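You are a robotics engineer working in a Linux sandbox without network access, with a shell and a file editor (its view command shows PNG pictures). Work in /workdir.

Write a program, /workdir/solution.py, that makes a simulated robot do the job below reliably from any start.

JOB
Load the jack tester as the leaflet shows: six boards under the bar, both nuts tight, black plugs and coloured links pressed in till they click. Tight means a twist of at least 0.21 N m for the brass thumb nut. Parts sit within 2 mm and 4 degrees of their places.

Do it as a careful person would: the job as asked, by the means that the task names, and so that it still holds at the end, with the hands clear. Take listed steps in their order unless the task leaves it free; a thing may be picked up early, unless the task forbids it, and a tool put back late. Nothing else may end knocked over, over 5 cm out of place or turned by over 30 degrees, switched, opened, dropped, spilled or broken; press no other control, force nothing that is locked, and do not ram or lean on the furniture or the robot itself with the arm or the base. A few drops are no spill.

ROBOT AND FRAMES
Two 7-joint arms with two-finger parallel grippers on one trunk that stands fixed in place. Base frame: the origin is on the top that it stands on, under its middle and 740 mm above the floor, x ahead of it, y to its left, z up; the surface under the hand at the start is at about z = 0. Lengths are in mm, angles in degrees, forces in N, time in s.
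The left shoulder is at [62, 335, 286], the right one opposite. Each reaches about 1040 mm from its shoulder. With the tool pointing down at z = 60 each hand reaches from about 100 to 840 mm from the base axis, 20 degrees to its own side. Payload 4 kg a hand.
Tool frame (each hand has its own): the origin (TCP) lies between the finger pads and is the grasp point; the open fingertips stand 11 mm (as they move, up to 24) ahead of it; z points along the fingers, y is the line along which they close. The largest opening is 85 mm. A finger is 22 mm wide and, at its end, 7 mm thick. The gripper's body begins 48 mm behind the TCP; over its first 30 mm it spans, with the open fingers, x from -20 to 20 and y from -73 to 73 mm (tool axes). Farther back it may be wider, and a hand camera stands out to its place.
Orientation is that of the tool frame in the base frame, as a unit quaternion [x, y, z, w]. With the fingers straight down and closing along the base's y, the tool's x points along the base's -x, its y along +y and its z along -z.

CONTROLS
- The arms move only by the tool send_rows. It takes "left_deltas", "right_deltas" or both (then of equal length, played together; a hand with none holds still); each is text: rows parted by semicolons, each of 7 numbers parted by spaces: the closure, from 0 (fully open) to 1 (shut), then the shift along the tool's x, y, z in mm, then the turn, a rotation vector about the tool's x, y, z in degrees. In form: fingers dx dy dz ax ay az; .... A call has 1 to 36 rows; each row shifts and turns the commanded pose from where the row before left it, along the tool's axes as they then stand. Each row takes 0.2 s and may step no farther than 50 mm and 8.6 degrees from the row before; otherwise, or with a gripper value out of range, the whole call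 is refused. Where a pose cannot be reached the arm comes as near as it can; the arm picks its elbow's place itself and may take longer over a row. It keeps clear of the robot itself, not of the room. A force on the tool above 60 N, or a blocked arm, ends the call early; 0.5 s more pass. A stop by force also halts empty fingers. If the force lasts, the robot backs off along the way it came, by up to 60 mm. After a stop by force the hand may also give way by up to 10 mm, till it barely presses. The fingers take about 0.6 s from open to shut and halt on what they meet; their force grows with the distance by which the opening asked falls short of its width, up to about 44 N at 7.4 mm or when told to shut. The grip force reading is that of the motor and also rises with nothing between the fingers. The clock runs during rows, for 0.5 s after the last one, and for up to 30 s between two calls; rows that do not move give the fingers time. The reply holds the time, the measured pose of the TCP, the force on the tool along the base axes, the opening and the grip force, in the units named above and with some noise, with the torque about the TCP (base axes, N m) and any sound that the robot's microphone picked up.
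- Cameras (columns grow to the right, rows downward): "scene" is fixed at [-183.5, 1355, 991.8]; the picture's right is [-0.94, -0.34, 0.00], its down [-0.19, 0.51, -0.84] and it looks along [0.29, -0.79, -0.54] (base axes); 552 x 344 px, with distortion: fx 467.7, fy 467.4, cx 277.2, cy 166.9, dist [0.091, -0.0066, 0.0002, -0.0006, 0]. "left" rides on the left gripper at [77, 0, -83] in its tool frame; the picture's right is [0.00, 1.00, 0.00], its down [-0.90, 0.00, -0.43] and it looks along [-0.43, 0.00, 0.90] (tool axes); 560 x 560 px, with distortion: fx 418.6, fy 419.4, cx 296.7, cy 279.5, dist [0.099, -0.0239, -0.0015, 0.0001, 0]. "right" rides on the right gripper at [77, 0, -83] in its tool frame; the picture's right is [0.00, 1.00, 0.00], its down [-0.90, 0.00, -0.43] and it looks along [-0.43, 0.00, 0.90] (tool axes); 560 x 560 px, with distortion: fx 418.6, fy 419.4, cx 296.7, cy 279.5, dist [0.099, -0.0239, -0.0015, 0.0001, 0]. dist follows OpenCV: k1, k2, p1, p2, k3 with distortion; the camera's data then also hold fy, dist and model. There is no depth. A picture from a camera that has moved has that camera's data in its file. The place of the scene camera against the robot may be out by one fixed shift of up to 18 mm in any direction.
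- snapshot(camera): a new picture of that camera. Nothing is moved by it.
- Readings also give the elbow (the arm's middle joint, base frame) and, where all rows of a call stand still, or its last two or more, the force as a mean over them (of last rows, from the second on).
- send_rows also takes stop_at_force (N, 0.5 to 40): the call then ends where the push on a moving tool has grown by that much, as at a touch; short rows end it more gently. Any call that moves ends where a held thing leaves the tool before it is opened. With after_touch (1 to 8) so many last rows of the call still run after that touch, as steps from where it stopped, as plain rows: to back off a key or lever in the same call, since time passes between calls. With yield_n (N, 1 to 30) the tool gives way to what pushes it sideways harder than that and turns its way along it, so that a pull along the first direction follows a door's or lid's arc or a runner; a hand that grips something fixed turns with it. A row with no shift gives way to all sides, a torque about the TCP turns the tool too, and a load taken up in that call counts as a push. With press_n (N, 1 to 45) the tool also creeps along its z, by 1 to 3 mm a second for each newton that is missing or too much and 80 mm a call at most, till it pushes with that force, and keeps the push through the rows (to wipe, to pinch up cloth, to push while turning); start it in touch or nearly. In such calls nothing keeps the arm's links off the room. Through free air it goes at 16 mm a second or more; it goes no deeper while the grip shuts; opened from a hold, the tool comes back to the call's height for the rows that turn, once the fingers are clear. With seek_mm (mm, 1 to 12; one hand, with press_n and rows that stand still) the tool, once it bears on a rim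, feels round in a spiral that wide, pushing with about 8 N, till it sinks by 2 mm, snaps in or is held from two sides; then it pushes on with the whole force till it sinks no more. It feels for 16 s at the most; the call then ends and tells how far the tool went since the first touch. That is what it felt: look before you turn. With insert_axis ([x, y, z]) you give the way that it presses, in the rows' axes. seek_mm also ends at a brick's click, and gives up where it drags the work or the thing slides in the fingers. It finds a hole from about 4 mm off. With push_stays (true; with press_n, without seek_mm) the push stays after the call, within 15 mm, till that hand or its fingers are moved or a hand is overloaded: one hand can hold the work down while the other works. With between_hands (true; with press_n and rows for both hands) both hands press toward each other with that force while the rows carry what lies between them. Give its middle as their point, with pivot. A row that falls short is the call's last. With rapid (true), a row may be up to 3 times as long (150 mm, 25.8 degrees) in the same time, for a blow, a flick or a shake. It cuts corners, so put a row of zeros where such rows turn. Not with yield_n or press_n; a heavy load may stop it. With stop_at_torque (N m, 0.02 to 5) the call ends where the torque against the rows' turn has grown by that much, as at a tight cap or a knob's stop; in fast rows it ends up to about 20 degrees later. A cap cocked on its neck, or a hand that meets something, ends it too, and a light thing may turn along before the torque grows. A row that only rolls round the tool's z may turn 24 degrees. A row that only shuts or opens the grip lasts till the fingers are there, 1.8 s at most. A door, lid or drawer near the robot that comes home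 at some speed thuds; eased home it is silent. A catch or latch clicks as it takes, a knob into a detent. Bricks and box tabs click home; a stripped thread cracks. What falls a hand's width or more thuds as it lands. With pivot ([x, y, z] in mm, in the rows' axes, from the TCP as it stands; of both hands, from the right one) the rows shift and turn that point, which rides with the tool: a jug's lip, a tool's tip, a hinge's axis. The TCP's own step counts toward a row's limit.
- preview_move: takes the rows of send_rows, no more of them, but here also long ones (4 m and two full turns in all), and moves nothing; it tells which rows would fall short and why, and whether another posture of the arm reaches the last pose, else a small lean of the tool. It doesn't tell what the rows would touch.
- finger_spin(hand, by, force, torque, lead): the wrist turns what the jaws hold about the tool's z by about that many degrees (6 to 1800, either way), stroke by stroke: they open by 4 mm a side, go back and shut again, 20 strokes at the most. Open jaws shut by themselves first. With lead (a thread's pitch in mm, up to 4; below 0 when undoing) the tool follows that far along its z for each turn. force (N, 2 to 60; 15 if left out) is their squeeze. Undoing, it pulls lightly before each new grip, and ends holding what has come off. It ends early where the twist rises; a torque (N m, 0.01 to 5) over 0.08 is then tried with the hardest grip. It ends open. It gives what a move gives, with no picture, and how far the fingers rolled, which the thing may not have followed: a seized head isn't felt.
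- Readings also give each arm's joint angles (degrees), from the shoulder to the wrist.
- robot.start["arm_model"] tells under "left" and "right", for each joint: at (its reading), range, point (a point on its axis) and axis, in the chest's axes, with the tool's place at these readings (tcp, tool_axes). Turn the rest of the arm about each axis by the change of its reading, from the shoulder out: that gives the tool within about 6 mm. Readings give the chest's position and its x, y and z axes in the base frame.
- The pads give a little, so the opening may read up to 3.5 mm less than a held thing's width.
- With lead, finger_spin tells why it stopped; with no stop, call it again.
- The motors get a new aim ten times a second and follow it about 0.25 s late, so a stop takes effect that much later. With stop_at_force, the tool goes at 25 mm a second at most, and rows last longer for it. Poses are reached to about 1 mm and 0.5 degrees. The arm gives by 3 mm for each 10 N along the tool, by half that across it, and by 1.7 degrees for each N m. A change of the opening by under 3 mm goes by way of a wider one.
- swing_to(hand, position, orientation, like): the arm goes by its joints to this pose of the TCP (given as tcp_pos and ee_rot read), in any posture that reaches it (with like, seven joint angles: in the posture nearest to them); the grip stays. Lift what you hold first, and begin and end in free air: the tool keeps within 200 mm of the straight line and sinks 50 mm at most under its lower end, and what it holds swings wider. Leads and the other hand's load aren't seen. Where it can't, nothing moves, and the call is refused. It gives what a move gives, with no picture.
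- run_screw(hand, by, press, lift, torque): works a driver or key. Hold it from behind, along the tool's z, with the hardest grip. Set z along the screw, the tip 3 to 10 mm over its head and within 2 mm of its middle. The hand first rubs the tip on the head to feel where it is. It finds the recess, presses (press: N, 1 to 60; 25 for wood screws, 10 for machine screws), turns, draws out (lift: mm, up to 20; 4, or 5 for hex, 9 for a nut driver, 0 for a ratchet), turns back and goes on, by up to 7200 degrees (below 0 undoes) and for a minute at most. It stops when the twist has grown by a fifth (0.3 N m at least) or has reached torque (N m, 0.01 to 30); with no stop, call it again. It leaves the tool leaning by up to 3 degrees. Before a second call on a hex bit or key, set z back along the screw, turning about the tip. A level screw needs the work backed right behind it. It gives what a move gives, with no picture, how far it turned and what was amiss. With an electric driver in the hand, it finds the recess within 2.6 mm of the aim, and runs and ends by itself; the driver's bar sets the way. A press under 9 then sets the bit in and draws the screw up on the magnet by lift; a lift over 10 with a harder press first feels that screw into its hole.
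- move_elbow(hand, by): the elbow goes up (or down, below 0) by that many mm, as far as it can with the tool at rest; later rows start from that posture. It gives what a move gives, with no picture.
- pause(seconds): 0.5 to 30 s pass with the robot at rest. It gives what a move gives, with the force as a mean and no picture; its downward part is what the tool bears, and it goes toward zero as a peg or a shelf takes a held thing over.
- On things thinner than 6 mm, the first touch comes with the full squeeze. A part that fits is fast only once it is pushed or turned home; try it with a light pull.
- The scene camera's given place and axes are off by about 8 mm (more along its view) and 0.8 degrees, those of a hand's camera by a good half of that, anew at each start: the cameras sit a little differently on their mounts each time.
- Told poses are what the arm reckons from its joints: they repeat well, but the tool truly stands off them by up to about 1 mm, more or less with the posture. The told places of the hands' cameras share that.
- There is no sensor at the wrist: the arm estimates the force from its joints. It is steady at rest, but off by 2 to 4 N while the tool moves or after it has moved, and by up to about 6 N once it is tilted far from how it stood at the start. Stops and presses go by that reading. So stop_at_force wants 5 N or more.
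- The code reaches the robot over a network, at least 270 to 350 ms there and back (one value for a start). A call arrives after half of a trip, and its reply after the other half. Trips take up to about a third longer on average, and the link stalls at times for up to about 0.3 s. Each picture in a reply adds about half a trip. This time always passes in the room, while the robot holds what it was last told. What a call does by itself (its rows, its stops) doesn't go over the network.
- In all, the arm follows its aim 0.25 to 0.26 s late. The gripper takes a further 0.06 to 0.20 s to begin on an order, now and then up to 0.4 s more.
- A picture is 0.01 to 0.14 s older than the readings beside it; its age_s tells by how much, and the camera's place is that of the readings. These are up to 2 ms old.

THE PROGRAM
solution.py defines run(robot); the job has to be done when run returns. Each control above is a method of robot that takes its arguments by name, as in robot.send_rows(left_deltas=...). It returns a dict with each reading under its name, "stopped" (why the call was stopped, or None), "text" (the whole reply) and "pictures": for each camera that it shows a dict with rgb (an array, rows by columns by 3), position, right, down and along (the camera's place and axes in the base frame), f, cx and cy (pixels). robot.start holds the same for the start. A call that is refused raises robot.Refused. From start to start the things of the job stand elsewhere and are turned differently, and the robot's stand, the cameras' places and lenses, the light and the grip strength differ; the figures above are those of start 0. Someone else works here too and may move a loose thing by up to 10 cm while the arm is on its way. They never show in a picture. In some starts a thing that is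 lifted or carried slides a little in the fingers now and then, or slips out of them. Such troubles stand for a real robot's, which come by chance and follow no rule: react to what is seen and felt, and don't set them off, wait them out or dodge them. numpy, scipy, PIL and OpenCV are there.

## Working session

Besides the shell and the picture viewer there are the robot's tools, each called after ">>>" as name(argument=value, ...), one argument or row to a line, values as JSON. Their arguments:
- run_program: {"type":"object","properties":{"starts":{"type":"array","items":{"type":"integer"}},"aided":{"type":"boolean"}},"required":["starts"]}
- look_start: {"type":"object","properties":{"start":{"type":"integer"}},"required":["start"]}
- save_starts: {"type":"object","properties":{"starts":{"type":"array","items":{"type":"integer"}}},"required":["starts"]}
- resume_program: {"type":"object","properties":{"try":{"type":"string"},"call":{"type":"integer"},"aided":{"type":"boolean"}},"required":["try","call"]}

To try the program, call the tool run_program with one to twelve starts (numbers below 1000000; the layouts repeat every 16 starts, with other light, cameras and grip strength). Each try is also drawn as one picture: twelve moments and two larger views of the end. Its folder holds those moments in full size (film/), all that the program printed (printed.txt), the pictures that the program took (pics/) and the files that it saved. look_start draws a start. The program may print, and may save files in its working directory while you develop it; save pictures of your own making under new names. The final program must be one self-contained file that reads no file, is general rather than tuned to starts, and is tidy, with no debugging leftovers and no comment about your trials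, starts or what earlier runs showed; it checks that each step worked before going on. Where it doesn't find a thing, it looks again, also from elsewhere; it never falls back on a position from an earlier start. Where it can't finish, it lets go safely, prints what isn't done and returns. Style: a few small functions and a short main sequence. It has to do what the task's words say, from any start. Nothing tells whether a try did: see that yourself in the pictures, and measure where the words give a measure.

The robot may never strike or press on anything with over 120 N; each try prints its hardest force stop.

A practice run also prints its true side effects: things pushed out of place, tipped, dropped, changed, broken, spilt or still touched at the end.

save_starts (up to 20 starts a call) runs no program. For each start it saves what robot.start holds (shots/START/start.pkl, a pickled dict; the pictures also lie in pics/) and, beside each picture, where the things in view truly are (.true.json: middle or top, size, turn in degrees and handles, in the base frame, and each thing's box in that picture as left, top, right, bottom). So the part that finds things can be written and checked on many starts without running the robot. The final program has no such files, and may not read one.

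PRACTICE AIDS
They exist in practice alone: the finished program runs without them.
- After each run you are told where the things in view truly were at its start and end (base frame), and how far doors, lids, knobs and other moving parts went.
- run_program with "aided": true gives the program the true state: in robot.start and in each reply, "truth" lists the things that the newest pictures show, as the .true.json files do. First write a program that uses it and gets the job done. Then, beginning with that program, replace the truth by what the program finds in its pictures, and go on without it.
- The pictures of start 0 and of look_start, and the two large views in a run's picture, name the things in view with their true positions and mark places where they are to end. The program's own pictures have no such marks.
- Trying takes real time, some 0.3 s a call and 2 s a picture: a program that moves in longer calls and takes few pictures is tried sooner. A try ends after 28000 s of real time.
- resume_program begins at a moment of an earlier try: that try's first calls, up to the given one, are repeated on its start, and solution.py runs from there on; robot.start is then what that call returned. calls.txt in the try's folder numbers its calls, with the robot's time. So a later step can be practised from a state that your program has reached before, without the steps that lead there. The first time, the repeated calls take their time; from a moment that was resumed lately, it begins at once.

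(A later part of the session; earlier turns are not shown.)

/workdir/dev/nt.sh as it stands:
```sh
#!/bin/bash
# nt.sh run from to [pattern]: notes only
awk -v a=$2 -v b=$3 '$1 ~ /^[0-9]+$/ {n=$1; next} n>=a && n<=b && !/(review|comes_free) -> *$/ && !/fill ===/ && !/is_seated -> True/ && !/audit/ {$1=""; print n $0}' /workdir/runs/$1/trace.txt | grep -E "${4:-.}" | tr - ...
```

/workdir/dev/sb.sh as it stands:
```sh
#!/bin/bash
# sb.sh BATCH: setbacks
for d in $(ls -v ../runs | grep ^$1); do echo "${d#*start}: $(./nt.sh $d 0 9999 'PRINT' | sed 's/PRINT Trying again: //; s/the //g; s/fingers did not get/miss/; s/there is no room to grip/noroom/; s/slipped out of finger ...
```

```bash
cd /workdir/dev; cat src/70_plan.py
```

```text
# ---------------------------------------------------------------- planning grips

HOVER = 70.0
MOST_LEAN = 66.0
ALL_TILTS = np.arange(-165, 181, 15)
SKEWS = list(product(range(-12, 13, 3), range(-24, 25, 12), range(-30, 31, 6)))  # shift, lean and twist of a grip


class Hold:
    """A pair of faces that a part can be gripped by.

    In each of the frames the fingers close along y and reach down to z = 0. The face is given by its
    ranges of x and z there; `share` is how much of it the pads cover in a good grip.
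    """

    def __init__(self, frames, width, face, share, tilts, cost=0.0):
        tilts, face = np.array(tilts), lattice(face[0], (0, 0), face[1], 2)
        height = 11 * (np.abs(np.sin(np.radians(tilts))) + np.abs(np.cos(np.radians(tilts))))
        tools = frame(np.outer(height, Z)) @ turned(Y, 180 + tilts) @ frame((11 - tip_reach(width)) * Z)
        self.tools = combined(frames, tools)
        self.faces = np.repeat(carry(frames, np.vstack([face - width / 2 * Y, face + width / 2 * Y])), len(tilts), 0)
        self.width, self.share, self.cost = width, share, cost

    def firmness(self, tools, faces):
        x, _, z = np.moveaxis(carry(inv(tools), faces), -1, 0)
        depth = np.minimum(11 - np.abs(x), tip_reach(self.width) - z)
        return np.minimum(1, np.mean(np.split(ramp(depth, 0.5, 3), 2, -1), -1).min(0) / self.share)


@lru_cache(maxsize=None)
def holds_of(kind):
    """Those that cost 5 or more are only good for laying the part down elsewhere."""
    sideways, endways = turned(Z, 90), turned(X, 90)
    if kind is BOARD:
        return [Hold(combined(frame((0, 8, 10.9)), ROLLS), 11, ((0, 0), (0, 7)), 0.65, [0, -15, 15, -30, 30]),
                Hold(combined(frame((0, 4, -9)), sideways, HALF_TURN), 30, ((-17, 17), (10, 10)), 0.4, ALL_TILTS, 5)]
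    if kind is BAR:
        middle, ends = (frame(np.outer(places, X)) for places in ((0, -20, 20, -40, 40), (-65, 65, -90, 90, -115, 115, -135, 135)))
        across = combined(turned(X, np.array([0, 180])), frame(-6 * Z), HALF_TURN)
        return [Hold(combined(middle, across), 26, ((-20, 20), (2, 10)), 0.3, [0, -15, 15, -30, 30]),
                Hold(combined(ends, across), 26, ((-20, 20), (2, 10)), 0.3, [0, -30, 30], 5),
                Hold(combined(np.vstack([middle, ends]), HALF_TURN, endways, frame(-4 * Z), HALF_TURN), 8,
                     ((-20, 20), (0, 17)), 0.3, [0, -30, 30], 5)]
    if kind is NUT:
        return [Hold(combined(frame(-3 * Z), ROLLS), 28, ((0, 0), (1, 10)), 0.7, ALL_TILTS),
                Hold(combined(ROLLS, endways, frame(-6 * Z), HALF_TURN), 15, ((-6, 6), (0, 12)), 0.5, [0], 5)]
    if kind is PLUG:
        return [Hold(combined(frame(-5 * Z), ROLLS), 13, ((0, 0), (-2, 24)), 0.5, ALL_TILTS),
                Hold(combined(ROLLS, endways, frame(-5 * Z), HALF_TURN), 43, ((0, 0), (5, 5)), 1, [0], 6)]
    return [Hold(HALF_TURN, 13, ((-12, 12), (0, 19)), 0.4, ALL_TILTS),
            Hold(combined(sideways, HALF_TURN), 33, ((-2, 2), (0, 19)), 0.5, ALL_TILTS, 1),
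            Hold(combined(HALF_TURN, endways, frame(-5 * Z), HALF_TURN), 39, ((-8, 8), (5, 5)), 1, [0], 6)]


@dataclass(eq=False)
class Grip:
    part: Part
    cost: float
    tool: np.ndarray
    in_hand: np.ndarray  # the part's pose in the tool frame once the fingers have squared it up
    askew: np.ndarray  # how it moves in the tool frame as they do
    hold: Hold
    gap: float
    arm: Arm = None
    joints: np.ndarray = None  # the posture in which the hand hovers before it


def levelled(part):
    """The part's pose, a round one rolled about its own axis till its y axis is level."""
    roll = np.degrees(np.arctan2(part.pose[2, 1], part.pose[2, 0])) if part.kind.round else 0
    return part.pose @ turned(Z, roll)


def skew_cost(skew):
    return np.ceil(np.abs(skew) @ (2, 1, 1) / 12)


def free_grips(part, solids, skew=(0, 0, 0), spare=1.2):
    """The grips on a part that leave the hand some room to spare, each as deep as it can be."""
    pose, grips, (shift, lean, twist) = levelled(part), [], skew
    for hold, margin in product(holds_of(part.kind), (5, 2)):
        gap = hold.width + 2 * margin + abs(twist) / 2.5 + abs(lean) / 6
        pinch = frame((tip_reach(hold.width) - 5) * Z)
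        askew = pinch @ frame(turn=(lean, 0, twist)) @ inv(pinch)
        tools, faces = pose @ hold.tools @ frame(shift * X) @ askew, carry(pose, hold.faces)
        closing = frame((tip_reach(hold.width) - tip_reach(gap)) * Z)
        fine = (tools[:, 2, 2] < -0.42) & (np.abs(tools[:, 2, 1]) < 0.8)
        tools, faces = tools[fine], faces[fine]
        room = np.full(len(tools), -np.inf)
        for least_lift in (0, 0, 1.5, 2, 3, 3, 0):
            tight = (room < spare) & (hold.firmness(tools, faces) > 0.35)
            room[tight] = hand_clearance(tools[tight] @ closing, gap, solids, 4)
            tight &= room < spare
            ups = unit(Z - tools[tight, 2, 1, None] * tools[tight, :3, 1])
            tools[tight, :3, 3] += ups * np.maximum(spare + 0.1 - room[tight], least_lift)[:, None]
        firmness = hold.firmness(tools, faces)
        fine = (room >= spare) & (firmness > 0.35)
        tools, firmness = tools[fine], firmness[fine]
        way = np.array([hand_clearance(tools @ frame(-back * Z), gap, solids, 8) for back in (6, 15, 30, 50, HOVER)])
        cost = (hold.cost + skew_cost(skew) + 3 * (1 - firmness) + (5 - margin) / 4 + (8 - way.mean(0)) / 3
                + 5 * np.abs(tools[:, 2, 1]) + 2 * (1 + tools[:, 2, 2])
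                + np.maximum(0, norm(tools[:, :2, 3] - pose[:2, 3], axis=1) - 15) / 30)
        grips += [Grip(part, cost[n], tools[n], askew @ inv(tools[n]) @ part.pose, askew, hold, gap)
                  for n in np.flatnonzero(way.min(0) >= spare)]
    return grips


def best_posture(arm, starts, ends, solids, like):
    """For straight strokes: the cheapest posture at the start of each that leaves room to back off, and its cost."""
    joints, cost = arm.chain.stroke_strain(starts, ends)
    cost = cost + np.nan_to_num(norm(joints - like, axis=-1)) / 150
    possible = np.isfinite(cost)
    postures = arm.chain.inverse(np.array([starts, ends, ends @ frame(-HOVER * Z)]))[:, possible]
    postures = np.where(np.isnan(postures), postures[0], postures)
    room = clearance(arm.chain.balls(postures), solids, Chain.RADII, 30).min(0)
    cost[possible] += np.where(room < 8, np.inf, (30 - room) / 15)
    pick = np.arange(len(cost)), cost.argmin(1)
    return joints[pick], cost[pick]


def reachable(cell, grips, solids):
    """The grips that an arm can make, the cheapest first; those like one that was tried before cost more."""
    options, tools = [], np.array([grip.tool for grip in grips]).reshape(-1, 4, 4)
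    for arm in cell.arms if grips else []:
        joints, cost = best_posture(arm, tools @ frame(-HOVER * Z), tools, solids, arm.joints)
        for tried_by, tried in cell.tried_grips:
            apart, alike = norm((tools - tried)[:, :3, 3], axis=1), np.abs(tools[:, :3, 1] @ tried[:3, 1]) > 0.97
            cost += 3 * alike * (apart < 5) + (tried_by is arm) * (apart < 30)
        options += [replace(grip, cost=grip.cost + cost[n], arm=arm, joints=joints[n])
                    for n, grip in enumerate(grips) if np.isfinite(cost[n])]
    return sorted(options, key=lambda grip: grip.cost)


def placings(grip, poses, height, lean, solids):
    """The ways to lower a part, so gripped, into one of these poses: cost, pose and the posture above it."""
    tools, gap = poses @ inv(grip.in_hand), grip.hold.width + 8
    tools = tools[angle_between(tools[:, :3, 2], -Z) < lean]
    room = np.minimum(hand_clearance(tools, gap, solids, 8), hand_clearance(tools @ frame(-30 * Z), gap, solids, 8))
    tools, room = tools[room > 0.8], room[room > 0.8]
    if not len(tools):
        return []
    joints, cost = best_posture(grip.arm, moved(tools, (height + 20) * Z), tools, solids, grip.joints)
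    cost += (8 - room) / 8 + 3 * (1 + tools[:, 2, 2]) - tools[:, 2, 0]
    return [(cost[n], tools[n] @ grip.in_hand, joints[n]) for n in np.argsort(cost) if np.isfinite(cost[n])]


def seatings(grip, seat, solids):
    return placings(grip, seat.poses, seat.height, seat.lean, solids) if grip.hold.cost < 5 else []


def direct_grip(grips, seat, solids):
    """Which of these grips takes a part to its seat best, or None."""
    grips = [grip for grip in grips if grip.part.kind is seat.kind
             and angle_between((seat.poses @ inv(grip.in_hand))[:, :3, 2], -Z).min() < seat.lean]
    best, least = None, np.inf
    for n, grip in enumerate(grips[:80]):
        if grip.cost > least or (best and n > 25):
            break
        for cost, _, _ in seatings(grip, seat, solids)[:1]:
            if grip.cost + cost < least:
                best, least = grip, grip.cost + cost
    return best


def laying(kind, in_hand):
    """How to turn a held part to lay it on the bench, and the cost of what is then left to do."""
    options, back = [], -in_hand[2, :3]
    for up, tipping, cost in kind.lays + [(back, 0, 20)]:
        if kind.round and up[2] == 0:
            up = unit(back * (1, 1, 0) + 1e-6 * X)
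        lean = angle_between(up, back)
        excess = max(0, lean - MOST_LEAN + 5)
        if excess <= tipping:
            up = turned(unit(np.cross(up, back)), excess)[:3, :3] @ up
            options.append((cost + lean / 40 + excess / 10 + 3 * abs(in_hand[1, :3] @ up), upright(up)))
    return min(options, key=lambda option: option[0])


def plan_grip(cell, part, seat, skewness=0, spare=1.2):
    """The best grip on a part, askew only if it has to be, and whether it will do for seating the part."""
    solids, way, grips = cell.obstacles(part), cell.way_out(part), []
    for level in range(skewness + 1):
        fresh = [grip for skew in SKEWS if skew_cost(skew) == level for grip in free_grips(part, solids, skew, spare)
                 if not way.any() or min(abs(grip.tool[:3, 1] @ way), -grip.tool[2, 2]) > 0.98]
        grips = sorted(grips + reachable(cell, fresh, solids), key=lambda grip: grip.cost)
        if grips and grips[0].cost < 9 + level:
            break
    direct = direct_grip(grips, seat, solids)
    if direct and direct.cost < grips[0].cost + 6:
        return direct, True
    return min(grips, key=lambda grip: grip.cost + laying(part.kind, grip.in_hand)[0], default=None), False


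def layings(cell, grip, seat):
    """Placings of a held part on the bare bench: first those from which it can go straight to its seat."""
    part, second_best = grip.part, []
    solids, attitude = cell.obstacles(part), laying(part.kind, grip.in_hand)[1]
    points, radii = hand_balls(grip.hold.width + 8)
    lowest = min(carry(attitude, part.kind.points)[:, 2].min(),
                 (carry(attitude @ inv(grip.in_hand), points)[:, 2] - radii).min() - 1)
    spots = carry(cell.tester, np.array(list(product(range(-200, 261, 20), range(-560, 561, 20), [3.0]))))
    room = clearance(spots[:, None], [solid for solid in solids if solid is not BENCH], enough=60)
    worth = room / 10 - norm(spots - grip.arm.tool[:3, 3], axis=1) / 120 - 4 * ramp(spots[:, 0], 200, 80)
    worth -= 9 * (np.abs(norm((spots - grip.arm.chain.shoulder)[:, :2], axis=1) - 500) > 230)
    for _, tried in cell.tried_grips[-4:-1]:
        worth -= 3 * (norm(spots - tried[:3, 3], axis=1) < 60)
    for _ in range(16):
        spot = spots[worth.argmax()]
        worth[norm(spots - spot, axis=1) < 70] = -np.inf
        ways = placings(grip, combined(frame((*spot[:2], -lowest)), ROLLS[::2], attitude), 25, MOST_LEAN, solids)
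        ways = [way for way in ways if clearance(carry(way[1], part.kind.points) + Z, solids) > 0]
        second_best += ways[:1]
        for way in ways:
            laid = Part(part.kind, cell.flattened(Part(part.kind, way[1]), 60, 20))
            if part.kind is not seat.kind or (
                    laid.pose is not None and direct_grip(reachable(cell, free_grips(laid, solids), solids), seat, solids)):
                yield way
                break
    yield from second_best


def slide_length(points, way, walls):
    """How far a part that is close to a wall has to slide this way to get clear, or 0 if that does not help."""
    lengths = np.arange(0, 221, 10)
    room = clearance(points + np.outer(lengths, way)[:, None], walls, enough=18)
    room[np.minimum.accumulate(room) < min(room[0], 0) - 1] = -np.inf
    return lengths[room.argmax()] * (room[0] < 8 and room.max() > room[0] + 8)


def stroke_clearance(tools, stroke, walls):
    """The room that the shut fingers have along a level stroke from each of these frames, and above it."""
    room = np.full(len(tools), 4.0)
    for share, back in product(np.linspace(0, 1, int(norm(stroke) / 15) + 2), (0, 30, HOVER)):
        free = room > 0
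        room[free] = np.minimum(room[free], hand_clearance(moved(tools[free], share * stroke) @ frame(-back * Z), 0, walls, 4))
    return room


def shoves(cell, part):
    """Ways to slide a part along the bench out of a tight spot, the best first.

    Each is a cost, an arm, its posture above the start, the shut fingers' frame behind the part, and the stroke.
    """
    solids, points, options = cell.obstacles(part), carry(part.pose, part.kind.points), []
    walls = [solid for solid in solids if solid is not BENCH]
    leans = frame(np.outer((2.2, 6, 6, 6), Z), 20 * np.array([0 * X, X, -X, -Y]))
    tips = combined(frame(np.outer(range(-9, 10, 3), Y)), leans, ROLLS[::6], turned(Y, 180))
    for heading in moved(cell.tester, part.middle * (1, 1, 0) - cell.tester[:3, 3]) @ ROLLS:
        way = heading[:3, 0]
        length = slide_length(points, way, walls)
        if length and points[:, 2].min() < 3:
            tools = heading @ frame((((points - part.middle) @ way).min() - 17) * X) @ tips @ frame(-tip_reach(0) * Z)
            stroke = (length + 15) * way
            room = stroke_clearance(tools, stroke, walls)
            cost = np.where(room > 1.2, length / 30 + np.abs(tips[:, 1, 3]) / 4 + tips[:, 2, 3] / 2 - room, np.inf)
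            for arm in cell.arms if np.isfinite(cost).any() else []:
                joints, strain = best_posture(arm, tools @ frame(-HOVER * Z), moved(tools, stroke), solids, arm.joints)
                options += [(cost[n] + strain[n], arm, joints[n], tools[n], stroke) for n in np.flatnonzero(np.isfinite(cost + strain))]
    return sorted(options, key=lambda option: option[0])
```

```bash
cd /workdir/dev; cat src/80_handle.py src/90_job.py
```

```text
# ---------------------------------------------------------------- handling parts

TWISTS = 5 * [0.29] + [0.27, 0.25, 0.24, 0.23, 0.22]  # N m, asked for in turn: tight is 0.21, and a weak grip slips early


def back_off(arm):
    arm.glide(arm.tool @ frame(-HOVER * Z), step=15)
    arm.set_gap(OPEN)


def let_go(arm):
    arm.load = None
    arm.set_gap(min(arm.gap + 7, OPEN))
    back_off(arm)


def reach_down(cell, arm, joints, tool, gap):
    """Bring the fingers, this far open, from the posture above a frame down to it; returns whether they got there."""
    arm.set_gap(gap)
    cell.travel(arm, joints)
    arm.line_up(tool @ frame(-40 * Z))
    arm.shift(40 * tool[:3, 2], step=4, stop_at_force=8)
    return arm.is_at(tool, 3)


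def shove(cell, part):
    """Slide a part out of a tight spot with the shut fingers; returns whether there was a way to try that."""
    for _, arm, joints, tool, stroke in shoves(cell, part)[5 * cell.shoves_at(part)::3][:10]:
        with suppress(NoWay):
            arrived = reach_down(cell, arm, joints, tool, 0)
            cell.shoved.append(part.middle)
            if arrived:
                arm.shift(stroke, step=4, stop_at_force=10)
                arm.shift(-5 * unit(stroke))
                part.pose = moved(part.pose, offset(tool, arm.tool)[0])
            back_off(arm)
            return True
        arm.set_gap(OPEN)
    return False


def take_hold(cell, grip):
    """Close the fingers on a part, and check by the opening that they have it."""
    arm = grip.arm
    cell.tried_grips.append((arm, grip.tool))
    if reach_down(cell, arm, grip.joints, grip.tool, grip.gap):
        arm.set_gap(0)
        if abs(arm.gap - grip.hold.width) < 2 + (grip.gap - grip.hold.width) / 5:
            return
        arm.set_gap(grip.gap)
    back_off(arm)
    raise Setback(f"the fingers did not get the {grip.part.kind.name}")


def ease_along(arm, way):
    """Push a jammed plug gently sideways till it has reached a hole of the tray, then take the push off."""
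    reached = [-np.inf] * 3
    for _ in range(16):
        arm.press(way, 22, 25)
        reached.append(arm.tool[:3, 3] @ way)
        if reached[-1] - reached[-4] < 0.5:
            break
    arm.press(way, 1, 15)


def comes_free(arm, force):
    """Draw the held part up by 25 mm, pulling no harder than that; returns whether it came."""
    start = arm.tool[2, 3]
    stopped = arm.shift(25 * Z, step=3, settle=0, stop_at_force=force)["stopped"]
    return not stopped and arm.tool[2, 3] > start + 3


def pull_up(arm, height):
    """Lift the held part, or let go of it if it does not come."""
    name = arm.load.part.kind.name
    if not comes_free(arm, 25):
        let_go(arm)
        raise Setback(f"the {name} does not come free")
    arm.shift((height - 25) * Z, step=12)


def hover(cell, arm, ways):
    """Carry the held part over the first of these placings that the arm can get to; returns the pose there."""
    for _, pose, joints in islice(ways, 6):
        with suppress(NoWay):
            cell.travel(arm, joints)
            return pose
    raise NoWay(f"there is no way to put the {arm.load.part.kind.name} down")


def lay_down(cell, arm, seat):
    """Put the held part on the bare bench, turned so that it is easy to take from there."""
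    part = arm.load.part
    pose = hover(cell, arm, layings(cell, arm.load, seat))
    arm.glide(pose @ inv(arm.load.in_hand), step=4, stop_at_force=6)
    let_go(arm)
    part.pose = pose


def height_over(arm, goal):
    return arm.load.part.pose[2, 3] - goal[2, 3]


def lower(arm, goal):
    """Lower the held part till it bears on something; returns how far short of its goal that is."""
    arm.shift(-(height_over(arm, goal) + 2) * Z, step=1.5, settle=2, stop_at_force=6)
    return height_over(arm, goal)


def wiggle(arm):
    """Move the held part round in small circles while bearing down on it lightly."""
    angles, swing = np.arange(0, 720, 45), 20 / np.ptp(arm.load.part.kind.points[:, 0]) + 0.5
    shifts = 1.5 * turned(Z, angles)[:, :3, 0] - np.outer(1 + angles / 180, Z)
    arm.glide(*moved(arm.tool, shifts, np.outer(swing * np.sin(np.radians(1.5 * angles)), Z)), moved(arm.tool, -5 * Z), settle=2)


def set_in(arm, goal):
    """Let a board down into its pocket, or the bar over the studs and jacks."""
    height = np.inf
    while height - lower(arm, goal) > 2:
        height = height_over(arm, goal)
        if height > 0.6:
            wiggle(arm)
        if height_over(arm, goal) < 1.5:
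            return True
        arm.shift(6 * Z, step=3)
    return False


def click_in(arm, goal):
    """Press a plug into its socket till it snaps in, feeling for the hole if its pin meets the rim."""
    arm.sounds, entered = [], arm.load.part.kind.pins - 3
    if entered < lower(arm, goal) < 18:
        arm.press(-Z, 24, 2, seek_mm=3)
        entered = 4.5
    if "snap" not in arm.sounds and height_over(arm, goal) < entered:
        arm.press(-Z, 24, 12)
    return "snap" in arm.sounds


def start_thread(arm, goal):
    """Set the held nut on its stud and give it a first turn; returns whether it then withstands a light pull."""
    above = arm.tool
    for attempt in range(3):
        if not 4 < lower(arm, goal) < 13:
            break
        if attempt == 1:
            wiggle(arm)
        if attempt == 2:
            arm.press(-Z, 9, 2, seek_mm=4)
        axis = frame(arm.load.part.middle)
        arm.glide(axis @ turned(Z, -20) @ inv(axis) @ arm.tool)
        if not comes_free(arm, 9):
            return True
        arm.line_up(above)
    return False


def screw_on(arm, goal):
    started = start_thread(arm, goal)
    if started:
        tighten(arm, goal)
    return started


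def tighten(arm, goal):
    """Spin the nut that is between the fingers down its stud till the twist is high enough."""
    arm.load, place = None, goal[:3, 3] + (tip_reach(28) - 3) * Z
    arm.set_gap(42)
    for twist in TWISTS:
        arm.line_up(frame(place) @ upright(-arm.tool[:3, 2]) @ frame(-arm.tool[:3, 3]) @ arm.tool)
        verdict = arm.call("finger_spin", hand=arm.side, by=600, force=20, torque=twist, lead=THREAD_PITCH)["stopped"] or ""
        arm.fingers = closure(arm.gap)
        if "torque asked" in verdict or any(float(felt) >= 0.24 for felt in re.findall(r"([\d.]+) N m", verdict)):
            return
        if arm.gap < 20:
            break
    raise Setback("the nut did not come tight")


def put_in(cell, arm, seat):
    """Carry the held part to its seat and make it fast there."""
    grip, solids = arm.load, cell.obstacles(arm.load.part)
    fasten = {BOARD: set_in, BAR: set_in, NUT: screw_on}.get(seat.kind, click_in)
    for _ in range(3):
        goal = hover(cell, arm, seatings(replace(grip, joints=arm.joints), seat, solids))
        planned = goal @ inv(grip.in_hand)
        measure_load(cell, arm, watch_load(cell, arm))
        if norm(offset(planned, goal @ inv(grip.in_hand))) > 8:
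            continue
        if seat.kind is NUT:
            cell.park(cell.other(arm))
        arm.line_up(moved(goal, seat.height * Z) @ inv(grip.in_hand))
        if fasten(arm, goal):
            grip.part.pose = goal
            return let_go(arm)
        pull_up(arm, seat.height + 15)
    raise Setback(f"the {seat.kind.name} did not go in")


def is_seated(cell, seat, part, views):
    """Whether the pictures show a part in its seat."""
    cover, views = cell.cover(part), [cell.anchored(view) for view in views]
    found = judged(part.kind, fit(part.kind.shape, part.pose, views, cover, (2, 2, 2, 3, 3, 5)), views, cover)
    return found.score > 0.4 and (seat.misfit(found.pose) < (1.5, 1.9, 4)).all()


def confirm(cell, seat, part, views):
    """Check that a part is in its seat, from other sides too if these pictures leave doubt."""
    seat.part, part.seated, closer = None, False, []
    for slant in (35, 50, None):
        if is_seated(cell, seat, part, closer[-2:] or views):
            seat.part, part.seated = part, True
            return
        for _ in range(2 if slant else 0):
            closer.append(cell.look(part.middle + 10 * Z, 280 if part.kind is BAR else 190, slant, apart=closer))
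    raise Setback(f"the {seat.kind.name} is not seen in its place")
# ---------------------------------------------------------------- the job

def choose(cell, seat):
    """The loose part that is easiest to take to a seat. One that lies on the tester is in the way and goes first."""
    def effort(part):
        grip, direct = plan_grip(cell, part, seat)
        doubt = 30 * max(0, 0.7 - part.score) + 4 * cell.tries(part)
        return (grip.cost if grip else 20) + 8 * (not direct) + doubt - 15 * cell.is_over(CASE, part.middle)

    parts = cell.loose(seat.kind)
    return min(parts, key=effort) if len(parts) > 1 else parts[0]


def grasp(cell, part, seat, spare):
    """Close a hand on a part in the best grip that an arm can get to, if any; returns what plan_grip does."""
    for _ in range(10):
        grip, direct = plan_grip(cell, part, seat, 4, spare)
        with suppress(NoWay):
            if grip:
                take_hold(cell, grip)
            return grip, direct
    return None, False


def take(cell, part, seat):
    """Pick a part up, or else a neighbour that is in the way. Returns what plan_grip does."""
    neighbours = [other for other in cell.loose() if other is not part and norm(other.middle - part.middle) < 70]
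    for taken, spare in product([part] + neighbours, (1.2, 0.2)):
        grip, direct = grasp(cell, taken, seat, spare)
        if grip:
            way = cell.way_out(taken)
            if way.any():
                ease_along(grip.arm, way)
            grip.arm.load = grip
            pull_up(grip.arm, 55)
            return grip, direct
    cell.tried_grips.append((None, part.pose))
    raise Setback(f"there is no room to grip the {part.kind.name}")


def retighten(cell, nut, seat):
    """Take hold of a nut that is already on its stud, and turn it till it is tight."""
    nut.pose = seat.poses[0]
    grip, direct = plan_grip(cell, nut, seat)
    if not direct:
        raise Setback("there is no room to turn the nut")
    take_hold(cell, grip)
    cell.park(cell.other(grip.arm))
    tighten(grip.arm, nut.pose)
    let_go(grip.arm)


def fill(cell, seat):
    """Bring a part to a seat, by way of the bench where it needs another grip."""
    part = choose(cell, seat)
    for _ in range(5):
        part = inspect(cell, part)
        for under in cell.seats_under(part, (3, 12, 8) if part.kind is NUT else (1.2, 1.2, 2.5)):
            if part.kind is NUT:
                retighten(cell, part, under)
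            return confirm(cell, under, part, cell.snap_both())
        if cell.tries(part) > 2 * cell.shoves_at(part) and shove(cell, part):
            continue
        grip, direct = take(cell, part, seat)
        if direct:
            put_in(cell, grip.arm, seat)
            return confirm(cell, seat, grip.part, cell.snap_both())
        lay_down(cell, grip.arm, seat)


def empty_hands(cell, seat):
    """Put down whatever is held, and open the fingers."""
    for arm in cell.arms:
        with suppress(Setback):
            if arm.load:
                lay_down(cell, arm, seat)
        with suppress(Setback):
            if arm.load:
                arm.shift(-arm.tool[2, 3] * Z, step=5, stop_at_force=6)
        if arm.fingers:
            let_go(arm)


def audit(cell, seats):
    """Look the tester over, and check that these parts are still in their seats."""
    views = []
    for y in (-70, 70, 0):
        views.append(cell.look(carry(cell.tester, np.array([(0, y, 55)]))[0], 300, 35, apart=views))
    for seat in seats:
        confirm(cell, seat, seat.part, views)


def do_step(cell, seats):
    """Fill the seats of one step of the leaflet, trying again after setbacks."""
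    hunts = {seat.kind: hunting_grounds(cell, seat.kind) for seat in seats}
    for _ in range(4 * len(seats) + 12):
        empty = [seat for seat in seats if not seat.part]
        if empty:
            hunt(cell, empty[0].kind, hunts[empty[0].kind])
        try:
            if not empty:
                return audit(cell, seats)
            fill(cell, empty[0])
        except Setback as setback:
            print(f"Trying again: {setback}.")
            empty_hands(cell, (empty or seats)[0])
    raise Setback("there were too many setbacks")


def run(robot):
    cell = Cell(robot)
    try:
        survey(cell, learn_station(cell))
        for seats in cell.steps:
            do_step(cell, seats)
        print("The tester is loaded.")
    except Setback as setback:
        missing = [seat.kind.name for seats in cell.steps for seat in seats if not seat.part]
        print(f"Not done, because {setback}:", ", ".join(missing) if cell.steps else "everything")
    for arm in cell.arms:
        with suppress(Setback):
            cell.park(arm)
```

```bash
cd /workdir/dev; cat src/20_models.py x_drop.py; ./sb.sh 035
```

```text
# ---------------------------------------------------------------- shapes of the parts and the station
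# The tester's frame lies on the bench under its middle, with x toward the link sockets.

DECK, DECK_TINT = 36.0, (0.95, 1, 1.03)
JACK_X, JACK_YS, STUD_YS = -18.0, (100, 60, 20, -20, -60, -100), (142, -142)
SOCKET_X, SOCKET_YS = 45.0, {"blue": -90, "yellow": 0, "red": 90}
STUD_TOP, THREAD_PITCH = 64.0, 1.25
CASE, TRAY = box((-75, 75), (-165, 165), (0, DECK)), box((-95, 105), (-321, -195), (0, 17))
TRAY_HOLES = np.array(list(product((-65, -23, 17, 36), (-298.5, -258.5, -218.5), [5])))


def board_shape():
    corners = [(-6, -22), (15, -22), (15, 22), (-15, 22), (-15, -13)]
    return [prism(corners, (0.1, 1.5)), prism(corners, (1.5, 1.6), "white"), prism(corners, (0, 0.1), "white"),
            post(0, 8, 9, (1.6, 10), "black"),
            box((-13.3, -8), (3, 13), (1.6, 6.5), "black"),
            box((8, 13.3), (5, 11), (1.6, 5.5), "black"),
            lathed(0, 8, [(5.5, 10), (5.5, 18), (4.5, 18.8)], "pin")]


def bar_shape():
    holes = [(x, 6.3) for x in JACK_YS] + [(x, 4.6) for x in STUD_YS]
    return [rounded_box((-156, 156), (-13, 13), 3, (-3.8, 3.8))] + [
        solid for side in (1, -1) for solid in
        [rounded_box((-156, 156), (-13, 13), 3, (3.8 * side, 4 * side), "steel")]
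        + [post(x, 0, radius, (4 * side, 4.05 * side), "hole") for x, radius in holes]]


def nut_shape():
    return [post(0, 0, 13.8, (-2.5, 7.5), "brass"), post(0, 0, 8, (-7.5, -2.5), "brass")] + [
        post(0, 0, 4.15, (7.5 * side, 7.55 * side), "hole") for side in (1, -1)]


def plug_shape():
    return [lathed(0, 0, [(6.4, -3), (6.4, 19.6), (4.8, 21.3)], "black"),
            post(0, 0, 6.5, (-8, -3), "pin"),
            lathed(0, 0, [(0.7, -21.5), (1.75, -19.5), (1.75, -8)], "brass")]


def link_shape(colour):
    core, chamfers = rounded_box((-16.5, 16.5), (-6.5, 6.5), 4, (-3.6, 18.6)), rounded_box((-15.6, 15.6), (-5.6, 5.6), 3.1, (-4.5, 19.5))
    return [Solid(np.vstack([core.points, chamfers.points]), colour)] + [
        lathed(x, 0, [(1, -19.5), (1.7, -18), (1.7, -4.5)], "pin") for x in (-9.5, 9.5)]


def nest_shape():
    """The orange frame with its pockets, and the sockets: what the tester is located by."""
    z = (DECK + 0.3, DECK + 2.3)
    ribs = [(-126.3, -115.4), (115.4, 126.3)] + [(y + 15.4, y + 24.6) for y in JACK_YS[1:]]
    solids = [box(x, (-126.3, 126.3), z, "orange") for x in ((-57.3, -48.4), (-3.6, 5.3))]
    solids += [box((-50, 0), y, z, "orange") for y in ribs]
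    solids += [prism([(-50, y + 4.6), (-50, y + 17), (-37.6, y + 17)], z, "orange") for y in JACK_YS]
    return solids + [post(SOCKET_X, y + side, 7.5, (DECK + 1.6, DECK + 2), colour)
                     for colour, y in SOCKET_YS.items() for side in (-9.5, 9.5)]


def fixture_shapes():
    """The tester and the holders that are screwed down round it."""
    solids = [CASE, TRAY, box((-95, 105), (195, 321), (0, 6)), box((118, 162), (-145, 145), (0, 5)),
              box((-85, 85), (-545, -365), (0, 12))]
    solids += [box((123, 157), (y - 5, y + 5), (5, 17)) for y in (-121, 121)]
    solids += [post(77, y, 3.5, (17, 26)) for y in (-234, -286)]
    for y in STUD_YS:
        solids += [post(JACK_X, y, 9, (DECK, DECK + 10)), post(JACK_X, y, 4, (DECK + 10, STUD_TOP))]
    return solids


def easel(x, y):
    """The room taken by a leaflet that leans back from a foot line at x."""
    return Solid([(x + back, side, z) for side in y for back, z in ((-4, 0), (131, 274), (200, 274), (200, 0))])


def neighbour_shapes():
    """The walls, and the other kits on both sides, all to be left alone."""
    solids = [post(x, y, 8, (12, top)) for x, top in ((55, 22), (0, 22), (-55, 38)) for y in (-392, -434, -476, -518)]
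    return solids + [box((-4, 14), (-392, -366), (12, 24)), post(0, -518, 10, (12, 36)),
                     box((112, 178), (-664, -496), (0, 36)), box((-74, 26), (-782, -576), (0, 24)),
                     box((-90, 180), (-1050, -690), (0, 60)),
                     box((-200, 440), (630, 1500), (0, 170)), easel(150, (630, 1500)),
                     box((435, 600), (-1500, 1500), (0, 1500)), box((-900, 600), (-1500, -1290), (0, 1500))]


BENCH = box((-900, 1500), (-2000, 2000), (-50, 0))
MAST = [post(0, 0, 48, (0, 62)), box((-110, 64), (-28, 34), (55, 92)), capsule((0, 0, 90), (-150, 0, 760), 28)]
BEHIND = [box((-900, -330), (-2000, 2000), (0, 1500)),
          Solid([(x, y, z) for y in (-25, 25) for x, z in ((10, 0), (-330, 0), (-330, 1500))])]

_put_in, _swing, _watch = put_in, Arm.swing, watch_load
_D = {'pending': False, 'done': set(), 'rng': None}
def _drop(arm):
    _D['pending'] = False
    note('INJECT', arm.load.part.kind.name, arm.load.part.middle)
    arm.set_gap(min(arm.gap + 14, OPEN)); arm.play(arm.still(2)); arm.set_gap(0)
def put_in(cell, arm, seat):
    if _D['rng'] is None:
        _D['rng'] = np.random.default_rng(int(abs(cell.tester[0, 3]) * 1e6))
    if id(seat) not in _D['done']:
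        _D['done'].add(id(seat))
        _D['pending'] = _D['rng'].random() < {BOARD: 0.25, BAR: 0.6, NUT: 0.6, PLUG: 0.35}.get(seat.kind, 0.5)
    return _put_in(cell, arm, seat)
def _sw(arm, start, goal):
    if arm.load and _D['pending'] and _D['rng'].random() < 0.75:
        _D['pending'] = False
        _swing(arm, start, start + (goal - start) * min(1, _D['rng'].uniform(0.3, 1.1)))
        _drop(arm)
        start = arm.joints
    return _swing(arm, start, goal)
Arm.swing = _sw
def watch_load(cell, arm):
    if _D['pending']:
        _drop(arm)
    return _watch(cell, arm)
178:  | 156 board SLIP. | 167 no board gone. | 729 PRINT Not done, because no loose board is in sight: board, bar, nut, nut, plug, plug, plug, plug, plug, plug, blue link, yellow link, red link
179:  | 220 board SLIP. | 284 bar SLIP. | 412 nut SLIP. | 544 plug SLIP.++ | 830 yellow link SLIP. | 848 no yellow link gone. | 896 red link SLIP. | 907 no red link gone. | 947  loaded.
180:  | 53 miss board. | 132 board SLIP.+ | 255 no board gone. | 303 miss bar. | 346 bar SLIP. | 459 nut SLIP. | 475 no nut gone. | 653 plug SLIP.+ | 726 no plug gone. | 883 plug SLIP. | 896 no plug gone. | 1085 blue link did not go in. | 1209 red link SLIP. | 1221 no red link gone. | 1243 miss red link. | 1308  loaded.
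181:  | 81 board SLIP.+ | 178 no board gone.++ | 364 bar SLIP. | 399 nut SLIP. | 526 plug SLIP.+ | 991 red link SLIP. | 1030  loaded.
182:  | 146 board SLIP. | 249 bar SLIP. | 304 nut SLIP.+ | 415 no nut gone. | 491 plug SLIP. | 505 no plug gone.++ | 726 plug SLIP.+ | 883 no plug gone.+ | 1311 PRINT Not done, because no loose plug is in sight: plug, plug, blue link, yellow link, red link
183:  | 92 board SLIP.+ | 570 bar SLIP. | 726 nut SLIP. | 742 no nut gone. | 873 plug SLIP. | 1267 yellow link SLIP. | 1325 yellow link does not come free. | 1389 red link SLIP. | 1401 no red link gone. | 1472 there is no way to put red link down. | 1542  loaded.
184:  | 276 bar SLIP. | 287 no bar gone. | 291 noroom bar.+++++++++++++ | 556 PRINT Not done, because there were too many setbacks: bar, nut, nut, plug, plug, plug, plug, plug, plug, blue link, yellow link, red link
185:  | 80 board SLIP.++ | 205 no board gone. | 251 miss board. | 268 no board gone. | 285 board SLIP. | 382 bar SLIP. | 443 nut SLIP. | 455 no nut gone. | 527 nut SLIP. | 540 no nut gone. | 555 nut SLIP. | 741 plug SLIP.++ | 1055 blue link SLIP. | 1067 no blue link gone. | 1209 red link SLIP. | 1229 no red link gone. | 1276 red link SLIP. | 1290 no red link gone. | 1351  loaded.
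186:  | 279 nut SLIP. | 462 plug SLIP.+++ | 737 no plug gone.+ | 810 plug SLIP. | 822 no plug gone. | 846 miss plug. | 1042 yellow link SLIP. | 1145  loaded.
187:  | 83 board SLIP. | 125 no board gone. | 221 board SLIP. | 237 no board gone. | 349 bar SLIP. | 386 nut SLIP.+ | 558 plug SLIP.+ | 684 no plug gone. | 724 plug SLIP. | 740 no plug gone.+++ | 1311 PRINT Not done, because no loose plug is in sight: plug, blue link, yellow link, red link
204:  | 227 board SLIP. | 405 nut SLIP. | 507 plug SLIP. | 521 no plug gone. | 727 plug SLIP. | 876 blue link SLIP. | 887 no blue link gone. | 985 yellow link SLIP. | 1000 no yellow link gone. | 1054 red link SLIP. | 1068 no red link gone. | 1164  loaded.
205:  | 167 board SLIP.+ | 261 no board gone. | 494 bar SLIP. | 639 miss nut. | 649 no nut gone. | 682 nut SLIP. | 749 plug SLIP. | 760 no plug gone. | 835 plug SLIP. | 846 no plug gone. | 1003 plug SLIP. | 1017 no plug gone.+ | 1620 PRINT Not done, because no loose plug is in sight: plug, blue link, yellow link, red link
```

```bash
cd /workdir/dev; ./nt.sh 035_start187 540 1000 '.' 170 | head -120
```

```text
543 take plug[-211,-282,6]t90s0.87
543 take_hold left w13 gap23 cost5.0 tilt45 skew[0. 0.] at[108.5 -6.3 26.2]
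555 INJECT plug [328. 317.3 157.7]
558 PRINT Trying again: the plug slipped out of the fingers.
566 review -> -plug[13,22,149]t0s0.00 +plug[33,42,42]t90s0.79
566 take plug[33,42,42]t90s0.79
566 take_hold left w13 gap23 cost3.2 tilt30 skew[0. 0.] at[358.9 349.5 63.8]
576 measure_load -> plug lean60 nv1 s0.82 [ 0.3 -0.2 0.3 -0. 0.7 -0. ]
582 lower -> [ 0.2 0.2 4.4 -0.1 0.1 -0.3]
583 click_in -> True [-0.5 0.9 -3.6 0.8 0.6 -0.1]
592 take plug[99,-37,7]t79s0.83
592 take_hold left w13 gap23 cost2.0 tilt19 skew[0. 0.] at[428.3 258.6 28.8]
606 measure_load -> plug lean60 nv2 s0.75 [-0.2 -0. -0. 0. 0.5 0. ]
612 lower -> [-0. 0.3 4.1 0.1 -0.1 -0.2]
613 click_in -> True [ 0.2 0.4 -0.8 0.7 0.6 0. ]
624 take plug[127,-169,7]t90s0.92
624 take_hold right w13 gap17 cost5.0 tilt30 skew[0. 0.] at[429.3 136.8 27.8]
642 measure_load -> plug lean60 nv2 s0.83 [ 0.6 -0.2 0.8 0. 0.4 0. ]
648 lower -> [-0. 0.1 6.3 0.1 -0. -0. ]
649 click_in -> True [-1.2 2.1 -3.5 1.4 1. 0.6]
660 take plug[-90,-106,7]t90s0.80
660 take_hold right w43 gap60 cost9.8 tilt0 skew[ 0. 18.] at[224.7 188.9 23.6]
671 lay_down
672 PRINT Trying again: the plug slipped out of the fingers.
680 review -> -plug[-29,-71,132]t84s0.00
684 review -> +plug[-174,-169,6]t90s0.88
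684 PRINT Trying again: no plug is where one was expected.
688 take plug[-174,-169,6]t90s0.78
688 take_hold right w13 gap23 cost0.5 tilt0 skew[0. 0.] at[137.4 131.3 25.5]
697 lay_down
713 take plug[-140,-20,7]t90s0.83
713 take_hold left w13 gap23 cost4.1 tilt30 skew[0. 0.] at[189.5 283.8 27.8]
721 INJECT plug [182.6 279.9 106.7]
724 PRINT Trying again: the plug slipped out of the fingers.
740 review -> +plug[-118,-7,24]t147s0.55
740 PRINT Trying again: no plug is where one was expected.
749 review -> -plug[-118,-7,24]t147s0.00
758 PRINT Trying again: no plug is where one was expected.
762 take plug[-36,-180,7]t90s0.73
762 take_hold left w43 gap60 cost10.2 tilt0 skew[ 0. 18.] at[278.3 114.7 23.6]
773 lay_down
782 shove plug[181,-277,6]t90s0.89
782 shove -> False plug[181,-277,6]t90s0.89
782 take plug[181,-277,6]t90s0.89
782 take_hold left w13 gap23 cost1.5 tilt0 skew[0. 0.] at[501.3 17.1 25.5]
790 lay_down
799 shove plug[180,-281,6]t90s0.78
799 shove -> False plug[180,-281,6]t90s0.78
799 take plug[180,-281,6]t90s0.78
799 take_hold right w13 gap23 cost5.4 tilt30 skew[0. 0.] at[510.3 8. 27.8]
815 REFUSED it found no way there; nothing moved
820 measure_load -> plug lean60 nv2 s0.80 [-0.4 -0.1 0.1 0. 0.9 0. ]
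823 lower -> [ 0.3 0.1 4.9 0.2 -0. 0.2]
824 click_in -> True [-0.3 1.3 -1.3 1.2 0.6 0.4]
886 review -> +plug[-24,-30,99]t40s0.71
891 review -> -plug[-24,-30,99]t40s0.00
895 PRINT Trying again: no plug is where one was expected.
```

```bash
cd /workdir/dev; cat data.py endtruth.py crop.py; cat x_log.py | head -80
```

```text
import pickle,glob,time,sys
from core import *
import core
np.set_printoptions(precision=2,suppress=True,linewidth=200)
OFF={2:(0,100),15:(0,100),4:(0,-100),8:(0,-100),9:(0,-100),11:(0,300),13:(0,400),14:(0,500),12:(-50,-150)}
class Fake:
    Refused=RuntimeError
    def __init__(s,start): s.start=start
def tester0(s): return frame(np.r_[np.add((315,-5),OFF.get(s%16,(0,0))),0])
def load(s):
    f=sorted(glob.glob(f'/workdir/runs/*_start{s}/log.pkl'))[-1]
    d=pickle.load(open(f,'rb')); cell=Cell(Fake(d['start'])); cell.views=[]; arms={a.side:a for a in cell.arms}
    for l in d['log']:
        a=arms[l['side']]; o=cell.other(a)
        v=View(l['picture'],l['tool'],a,l['gap'],o.solids(l['other'])); v.tag=l['tag']; v.truth=l['truth']; cell.views.append(v)
    return cell
STARTS=[0,2,3,7,9,10,11,12,13,14,15]
def draw(view,items,k=2,crop=None,text=None,out=None):
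    """items: (solids,pose,bgr)"""
    im=cv2.resize(view.rgb[:,:,::-1],None,fx=k,fy=k,interpolation=cv2.INTER_CUBIC)
    for solids,pose,col in items:
        p,n,c=outline(solids,carry(inv(pose),view.eye[None])[0],2.5/view.scale(pose[:3,3])*2/k*1.5)
        for u in (view.project(carry(pose,p))+.5)*k-.5:
            if abs(u).max()<1e4: cv2.circle(im,(int(u[0]*16),int(u[1]*16)),8,col,-1,cv2.LINE_AA,4)
    if crop is not None:
        c,r=crop; u=(view.project(np.array([c],float))[0]+.5)*k; r=int(r*view.scale(np.array(c))*k)
        im=cv2.getRectSubPix(im,(2*r,2*r),tuple(map(float,u.round()+.5)))
    if out: im=cv2.resize(im,(out,out),interpolation=cv2.INTER_AREA)
    if text: cv2.putText(im,text,(3,12),0,0.42,(0,255,255),1,cv2.LINE_AA)
    return im
def show(ims,cols,name='a'):
    h=max(i.shape[0] for i in ims); w=max(i.shape[1] for i in ims)
    ims=[cv2.copyMakeBorder(i,0,h-i.shape[0],0,w-i.shape[1],0) for i in ims]
    while len(ims)%cols: ims.append(ims[0]*0)
    cv2.imwrite(f'/workdir/view/{name}.jpg',np.vstack([np.hstack(ims[i:i+cols]) for i in range(0,len(ims),cols)]),[1,93])
def vec(T): return np.concatenate(offset(np.eye(4),T))

def loadcal(s):
    cell=load(s); T=cell.tester=tester0(s)
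    try: CAL=pickle.load(open('/workdir/dev/cal2.pkl','rb'))
    except FileNotFoundError: CAL={}
    for a in cell.arms:
        if (s,a.side) not in CAL:
            c=T@inv(calibrate(a,[v for v in cell.views if v.tag=='cal' and v.arm is a],T)); CAL[s,a.side]=a.mount,c,a.gains
            pickle.dump(CAL,open('/workdir/dev/cal2.pkl','wb'))
        a.mount,a.correction,a.gains=CAL[s,a.side]
    cell.fixtures=placed(fixture_shapes(),T); cell.standing+=placed(neighbour_shapes(),T)
    return cell
NAMES={'jack board':'board','clamp bar':'bar','brass thumb nut':'nut','black test plug':'plug','red link plug':'red link','yellow link plug':'yellow link','blue link plug':'blue link'}
def truths(views):
    seen=[]
    for v in views:
        for t in v.truth or []:
            if t['name'] in NAMES and not any(norm(np.subtract(t['centre'],s['centre']))<5 for s in seen): seen.append(t)
    return seen
def centre(p): return carry(p.pose,np.array([[0,0,9.5 if p.kind.name=='board' else 0]]))[0]
def match(p,T):
    c=[t for t in T if NAMES[t['name']]==p.kind.name]
    if not c: return None,99
    t=min(c,key=lambda t:norm(centre(p)-t['centre'])); return t,norm(centre(p)-t['centre'])
def tilt(p): return angle_between(p.pose[:3,2],Z)
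def calls(run):
    f=open(f'/workdir/runs/{run}/calls.pkl','rb'); start=pickle.load(f); out=[]
    while True:
        try: out.append(pickle.load(f))
        except (EOFError,pickle.UnpicklingError): return start,out
def told(r,side): return frame(r[side+'_tcp_pos'],Rotation.from_quat(r[side+'_ee_rot']).as_rotvec(degrees=True))
import harness,os,re
def state(run,n,name):
    """latest state of that name at or before call n"""
    fs=glob.glob(f'/workdir/runs/{run}/states/*_{name}.pkl'); num=lambda f:int(os.path.basename(f).split('_')[0])
    return harness.load(max((f for f in fs if num(f)<=n),key=num),vars(core))
def states(batch,name):
    for f in sorted(glob.glob(f'/workdir/runs/{batch}*/states/*_{name}.pkl'),key=lambda f:[int(x) for x in re.findall(r'\d+',f)]):
        b,s,n=re.findall(r'\d+',f)[:3]
        if os.path.basename(f)==f'{n}_{name}.pkl': yield f'{s}:{n}',harness.load(f,vars(core))
def raw(run,n,size=None):
    while not os.path.exists(f'/workdir/runs/{run}/raw/{n}.npy'): n-=1
    im=np.load(f'/workdir/runs/{run}/raw/{n}.npy')[:,:,::-1].copy()
    if size: im=cv2.resize(im,(size,size),interpolation=cv2.INTER_AREA)
    cv2.putText(im,f'{run[9:]}:{n}',(3,14),0,0.5,(0,255,255),1); return im
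import json
def shots(run,count=99):
    """a fresh cell and the first views of a run"""
    start,cs=calls(run); cell=Cell(Fake(start)); arms={a.side:a for a in cell.arms}; out=[]
    metas=[f for f in sorted(glob.glob(f'/workdir/runs/{run}/pics/*.json'),key=lambda f:int(os.path.basename(f).split('_')[0])) if not os.path.basename(f).startswith('000') and 'true' not in f]; n=0
    for name,k,r in cs:
        if isinstance(r,str): continue
        n+=1
        if name!='snapshot': cell.arms[0].readings.update(r); continue
        if len(out)>=min(count,len(metas)): break
        p=json.load(open(metas[len(out)])); p['rgb']=np.load(f'/workdir/runs/{run}/raw/{n}.npy'); a=arms[k['camera']]
        v=View(p,a.told,a,a.gap,cell.other(a).silhouette()); v.n=n; v.truth=r.get("truth"); v.meta=p; v.last=a.told; out.append(v)
    return cell,out
def recal(cell,views):
    for a in cell.arms:
        vs=sorted([v for v in views if v.arm is a],key=lambda v:v.n)[:3]; a.correction=np.eye(4); a.mount=CAMERA
        a.correction=cell.tester@inv(calibrate(a,vs,cell.tester))
def dry(cell):
    """make the arms move without a robot"""
    def put(a,q):
        T=a.chain.forward(q)[0]; a.readings.update({a.side+'_joint angles':q,a.side+'_tcp_pos':T[:3,3],a.side+'_ee_rot':Rotation.from_matrix(T[:3,:3]).as_quat()})
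    def swing(a,s,q): put(a,q); print('   swing',a.side,q.round().astype(int),a.told[:3,3].round())
    Arm.swing=swing; Arm.set_gap=lambda a,g:a.readings.update({a.side+'_finger_gap':g})
    class V:
        def __init__(s,a): s.eye=(a.tool@a.mount)[:3,3]
    Cell.snap=lambda c,a:V(a)
    return put
_hl=harness.load
def _load(f,G,robot=None):
    o=_hl(f,G,robot); c=o[0]
    if isinstance(c,Cell) and c.tester is not None:
        c.fixtures=placed(fixture_shapes(),c.tester)
        if not hasattr(c,'steps'):
            c.steps=leaflet_steps(c.tester)
            for p in c.parts:
                if p.seated: c.seats_under(p,(5,5,20))[0].part=p
        c.__dict__.setdefault('shoved',[]); c.__dict__.setdefault('looks',[])
        for a in c.arms: a.__dict__.setdefault('trail',[])
    return o
harness.load=_load
import json
def from_pics(run,upto=10**6):
    """cell and views (with .n = call number) rebuilt from a clean run's pictures"""
    start=pickle.load(open('/workdir/shots/0/start.pkl','rb')); cell=Cell(Fake(start)); arms={a.side:a for a in cell.arms}
    snaps=[int(l.split()[0]) for l in open(f'/workdir/runs/{run}/calls.txt') if 'snapshot' in l]
    fs=[f for f in sorted(glob.glob(f'/workdir/runs/{run}/pics/*.json'),key=lambda f:int(os.path.basename(f).split('_')[0])) if 'true' not in f][3:]
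    views=[]
    for f,n in zip(fs,snaps):
        if n>upto: break
        p=json.load(open(f)); p['rgb']=cv2.imread(f[:-5]+'.png')[:,:,::-1].copy()
        R=np.array([p['right'],p['down'],p['along']]).T@CAMERA[:3,:3].T
        v=View(p,frame(np.array(p['position'])-R@CAMERA[:3,3]),arms[f[:-5].split('_')[-1]],85,[]); v.n=n; views.append(v)
    return cell,views
def rebuilt(run,seated=2):
    """calibrated cell of a clean run with the first steps seated"""
    cell,views=from_pics(run); T=tester0(int(run[9:])); cell.set_tester(T)
    for a in cell.arms:
        vs=[v for v in views[1:8] if v.arm is a][:3]; a.correction=T@inv(calibrate(a,vs,T))
    for seats in cell.steps[:seated]:
        for s in seats: s.part=Part(s.kind,s.poses[0],seated=True); cell.parts.append(s.part)
    return cell,{v.n:v for v in views}
"""truth of the last pictures of aided harness runs, against the seats"""
from data import *
for d in sorted(glob.glob(f'/workdir/runs/{sys.argv[1]}_*')):
    run=os.path.basename(d); s=int(run[9:]); _,cs=calls(run)
    T=[t for n,k,r in [c for c in cs if c[0]=='snapshot'][-3:] for t in r['truth'] if t['name'] in NAMES]; worst=0; miss=[]
    for seat in sum(leaflet_steps(tester0(s)),[]):
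        t,e=match(Part(seat.kind,seat.poses[0]),T)
        if e>2: miss.append((seat.kind.name,round(e,1)))
        else: worst=max(worst,e)
    print(s,f'worst {worst:.1f}',miss,'snaps',sum(1 for c in cs if isinstance(c[2],dict) and c[2].get('heard')=='snap'),{c[2].get('heard') for c in cs if isinstance(c[2],dict)}-{None,'snap'})
"""crop.py run x y z half [first last] [max]: crops round a place from a run's pictures -> view/a.jpg"""
import sys,glob,json,os,re,cv2,numpy as np
run=sys.argv[1]; P=np.array(list(map(float,sys.argv[2:5]))); half=float(sys.argv[5])
a,b=(int(sys.argv[6]),int(sys.argv[7])) if len(sys.argv)>7 else (0,10**6); mx=int(sys.argv[8]) if len(sys.argv)>8 else 18
far=float(os.environ.get('FAR',260)); S=int(os.environ.get('S',200))
ims=[]
snaps=[int(l.split()[0]) for l in open(f'/workdir/runs/{run}/calls.txt') if 'snapshot' in l]
fs=[f for f in sorted(glob.glob(f'/workdir/runs/{run}/pics/*.json'),key=lambda f:int(os.path.basename(f).split('_')[0])) if 'true' not in f][3:]
print(len(fs),len(snaps))
for f,n in zip(fs,snaps):
    if not a<=n<=b or 'true' in f: continue
    c=json.load(open(f)); d=P-np.array(c['position']); z=d@np.array(c['along'])
    if z<30 or z>far: continue
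    u=c['f']*(d@np.array(c['right']))/z+c['cx']; v=c['f']*(d@np.array(c['down']))/z+c['cy']
    if not(100<u<480 and 80<v<420): continue
    r=half*c['f']/z; M=np.array([[S/2/r,0,S/2-u*S/2/r],[0,S/2/r,S/2-v*S/2/r]])
    im=cv2.warpAffine(cv2.imread(f[:-5]+'.png'),M,(S,S),flags=cv2.INTER_CUBIC)
    im=np.uint8(255*(im/255.)**0.75)
    cv2.putText(im,f'c{n} '+os.path.basename(f)[:-5],(3,14),0,0.45,(0,255,255),1); ims.append(im)
print(len(ims))
if len(ims)>mx: ims=[ims[int(i)] for i in np.linspace(0,len(ims)-1,mx)]
cols=min(len(ims),1200//S)
while len(ims)%cols: ims.append(ims[0]*0)
cv2.imwrite('/workdir/view/a.jpg',np.vstack([np.hstack(ims[i:i+cols]) for i in range(0,len(ims),cols)]))
import pickle as _pk, time as _tm, sys as _sys
_sys.path.insert(0, '/workdir/dev')
import harness as _h
_run = run
def run(robot): _h.main(globals(), _run, robot)
```

```bash
cd /workdir/dev; FAR=400 python3 crop.py 035_start187 195 286 22 50 724 1311 12
```

```text
359 359
30
```

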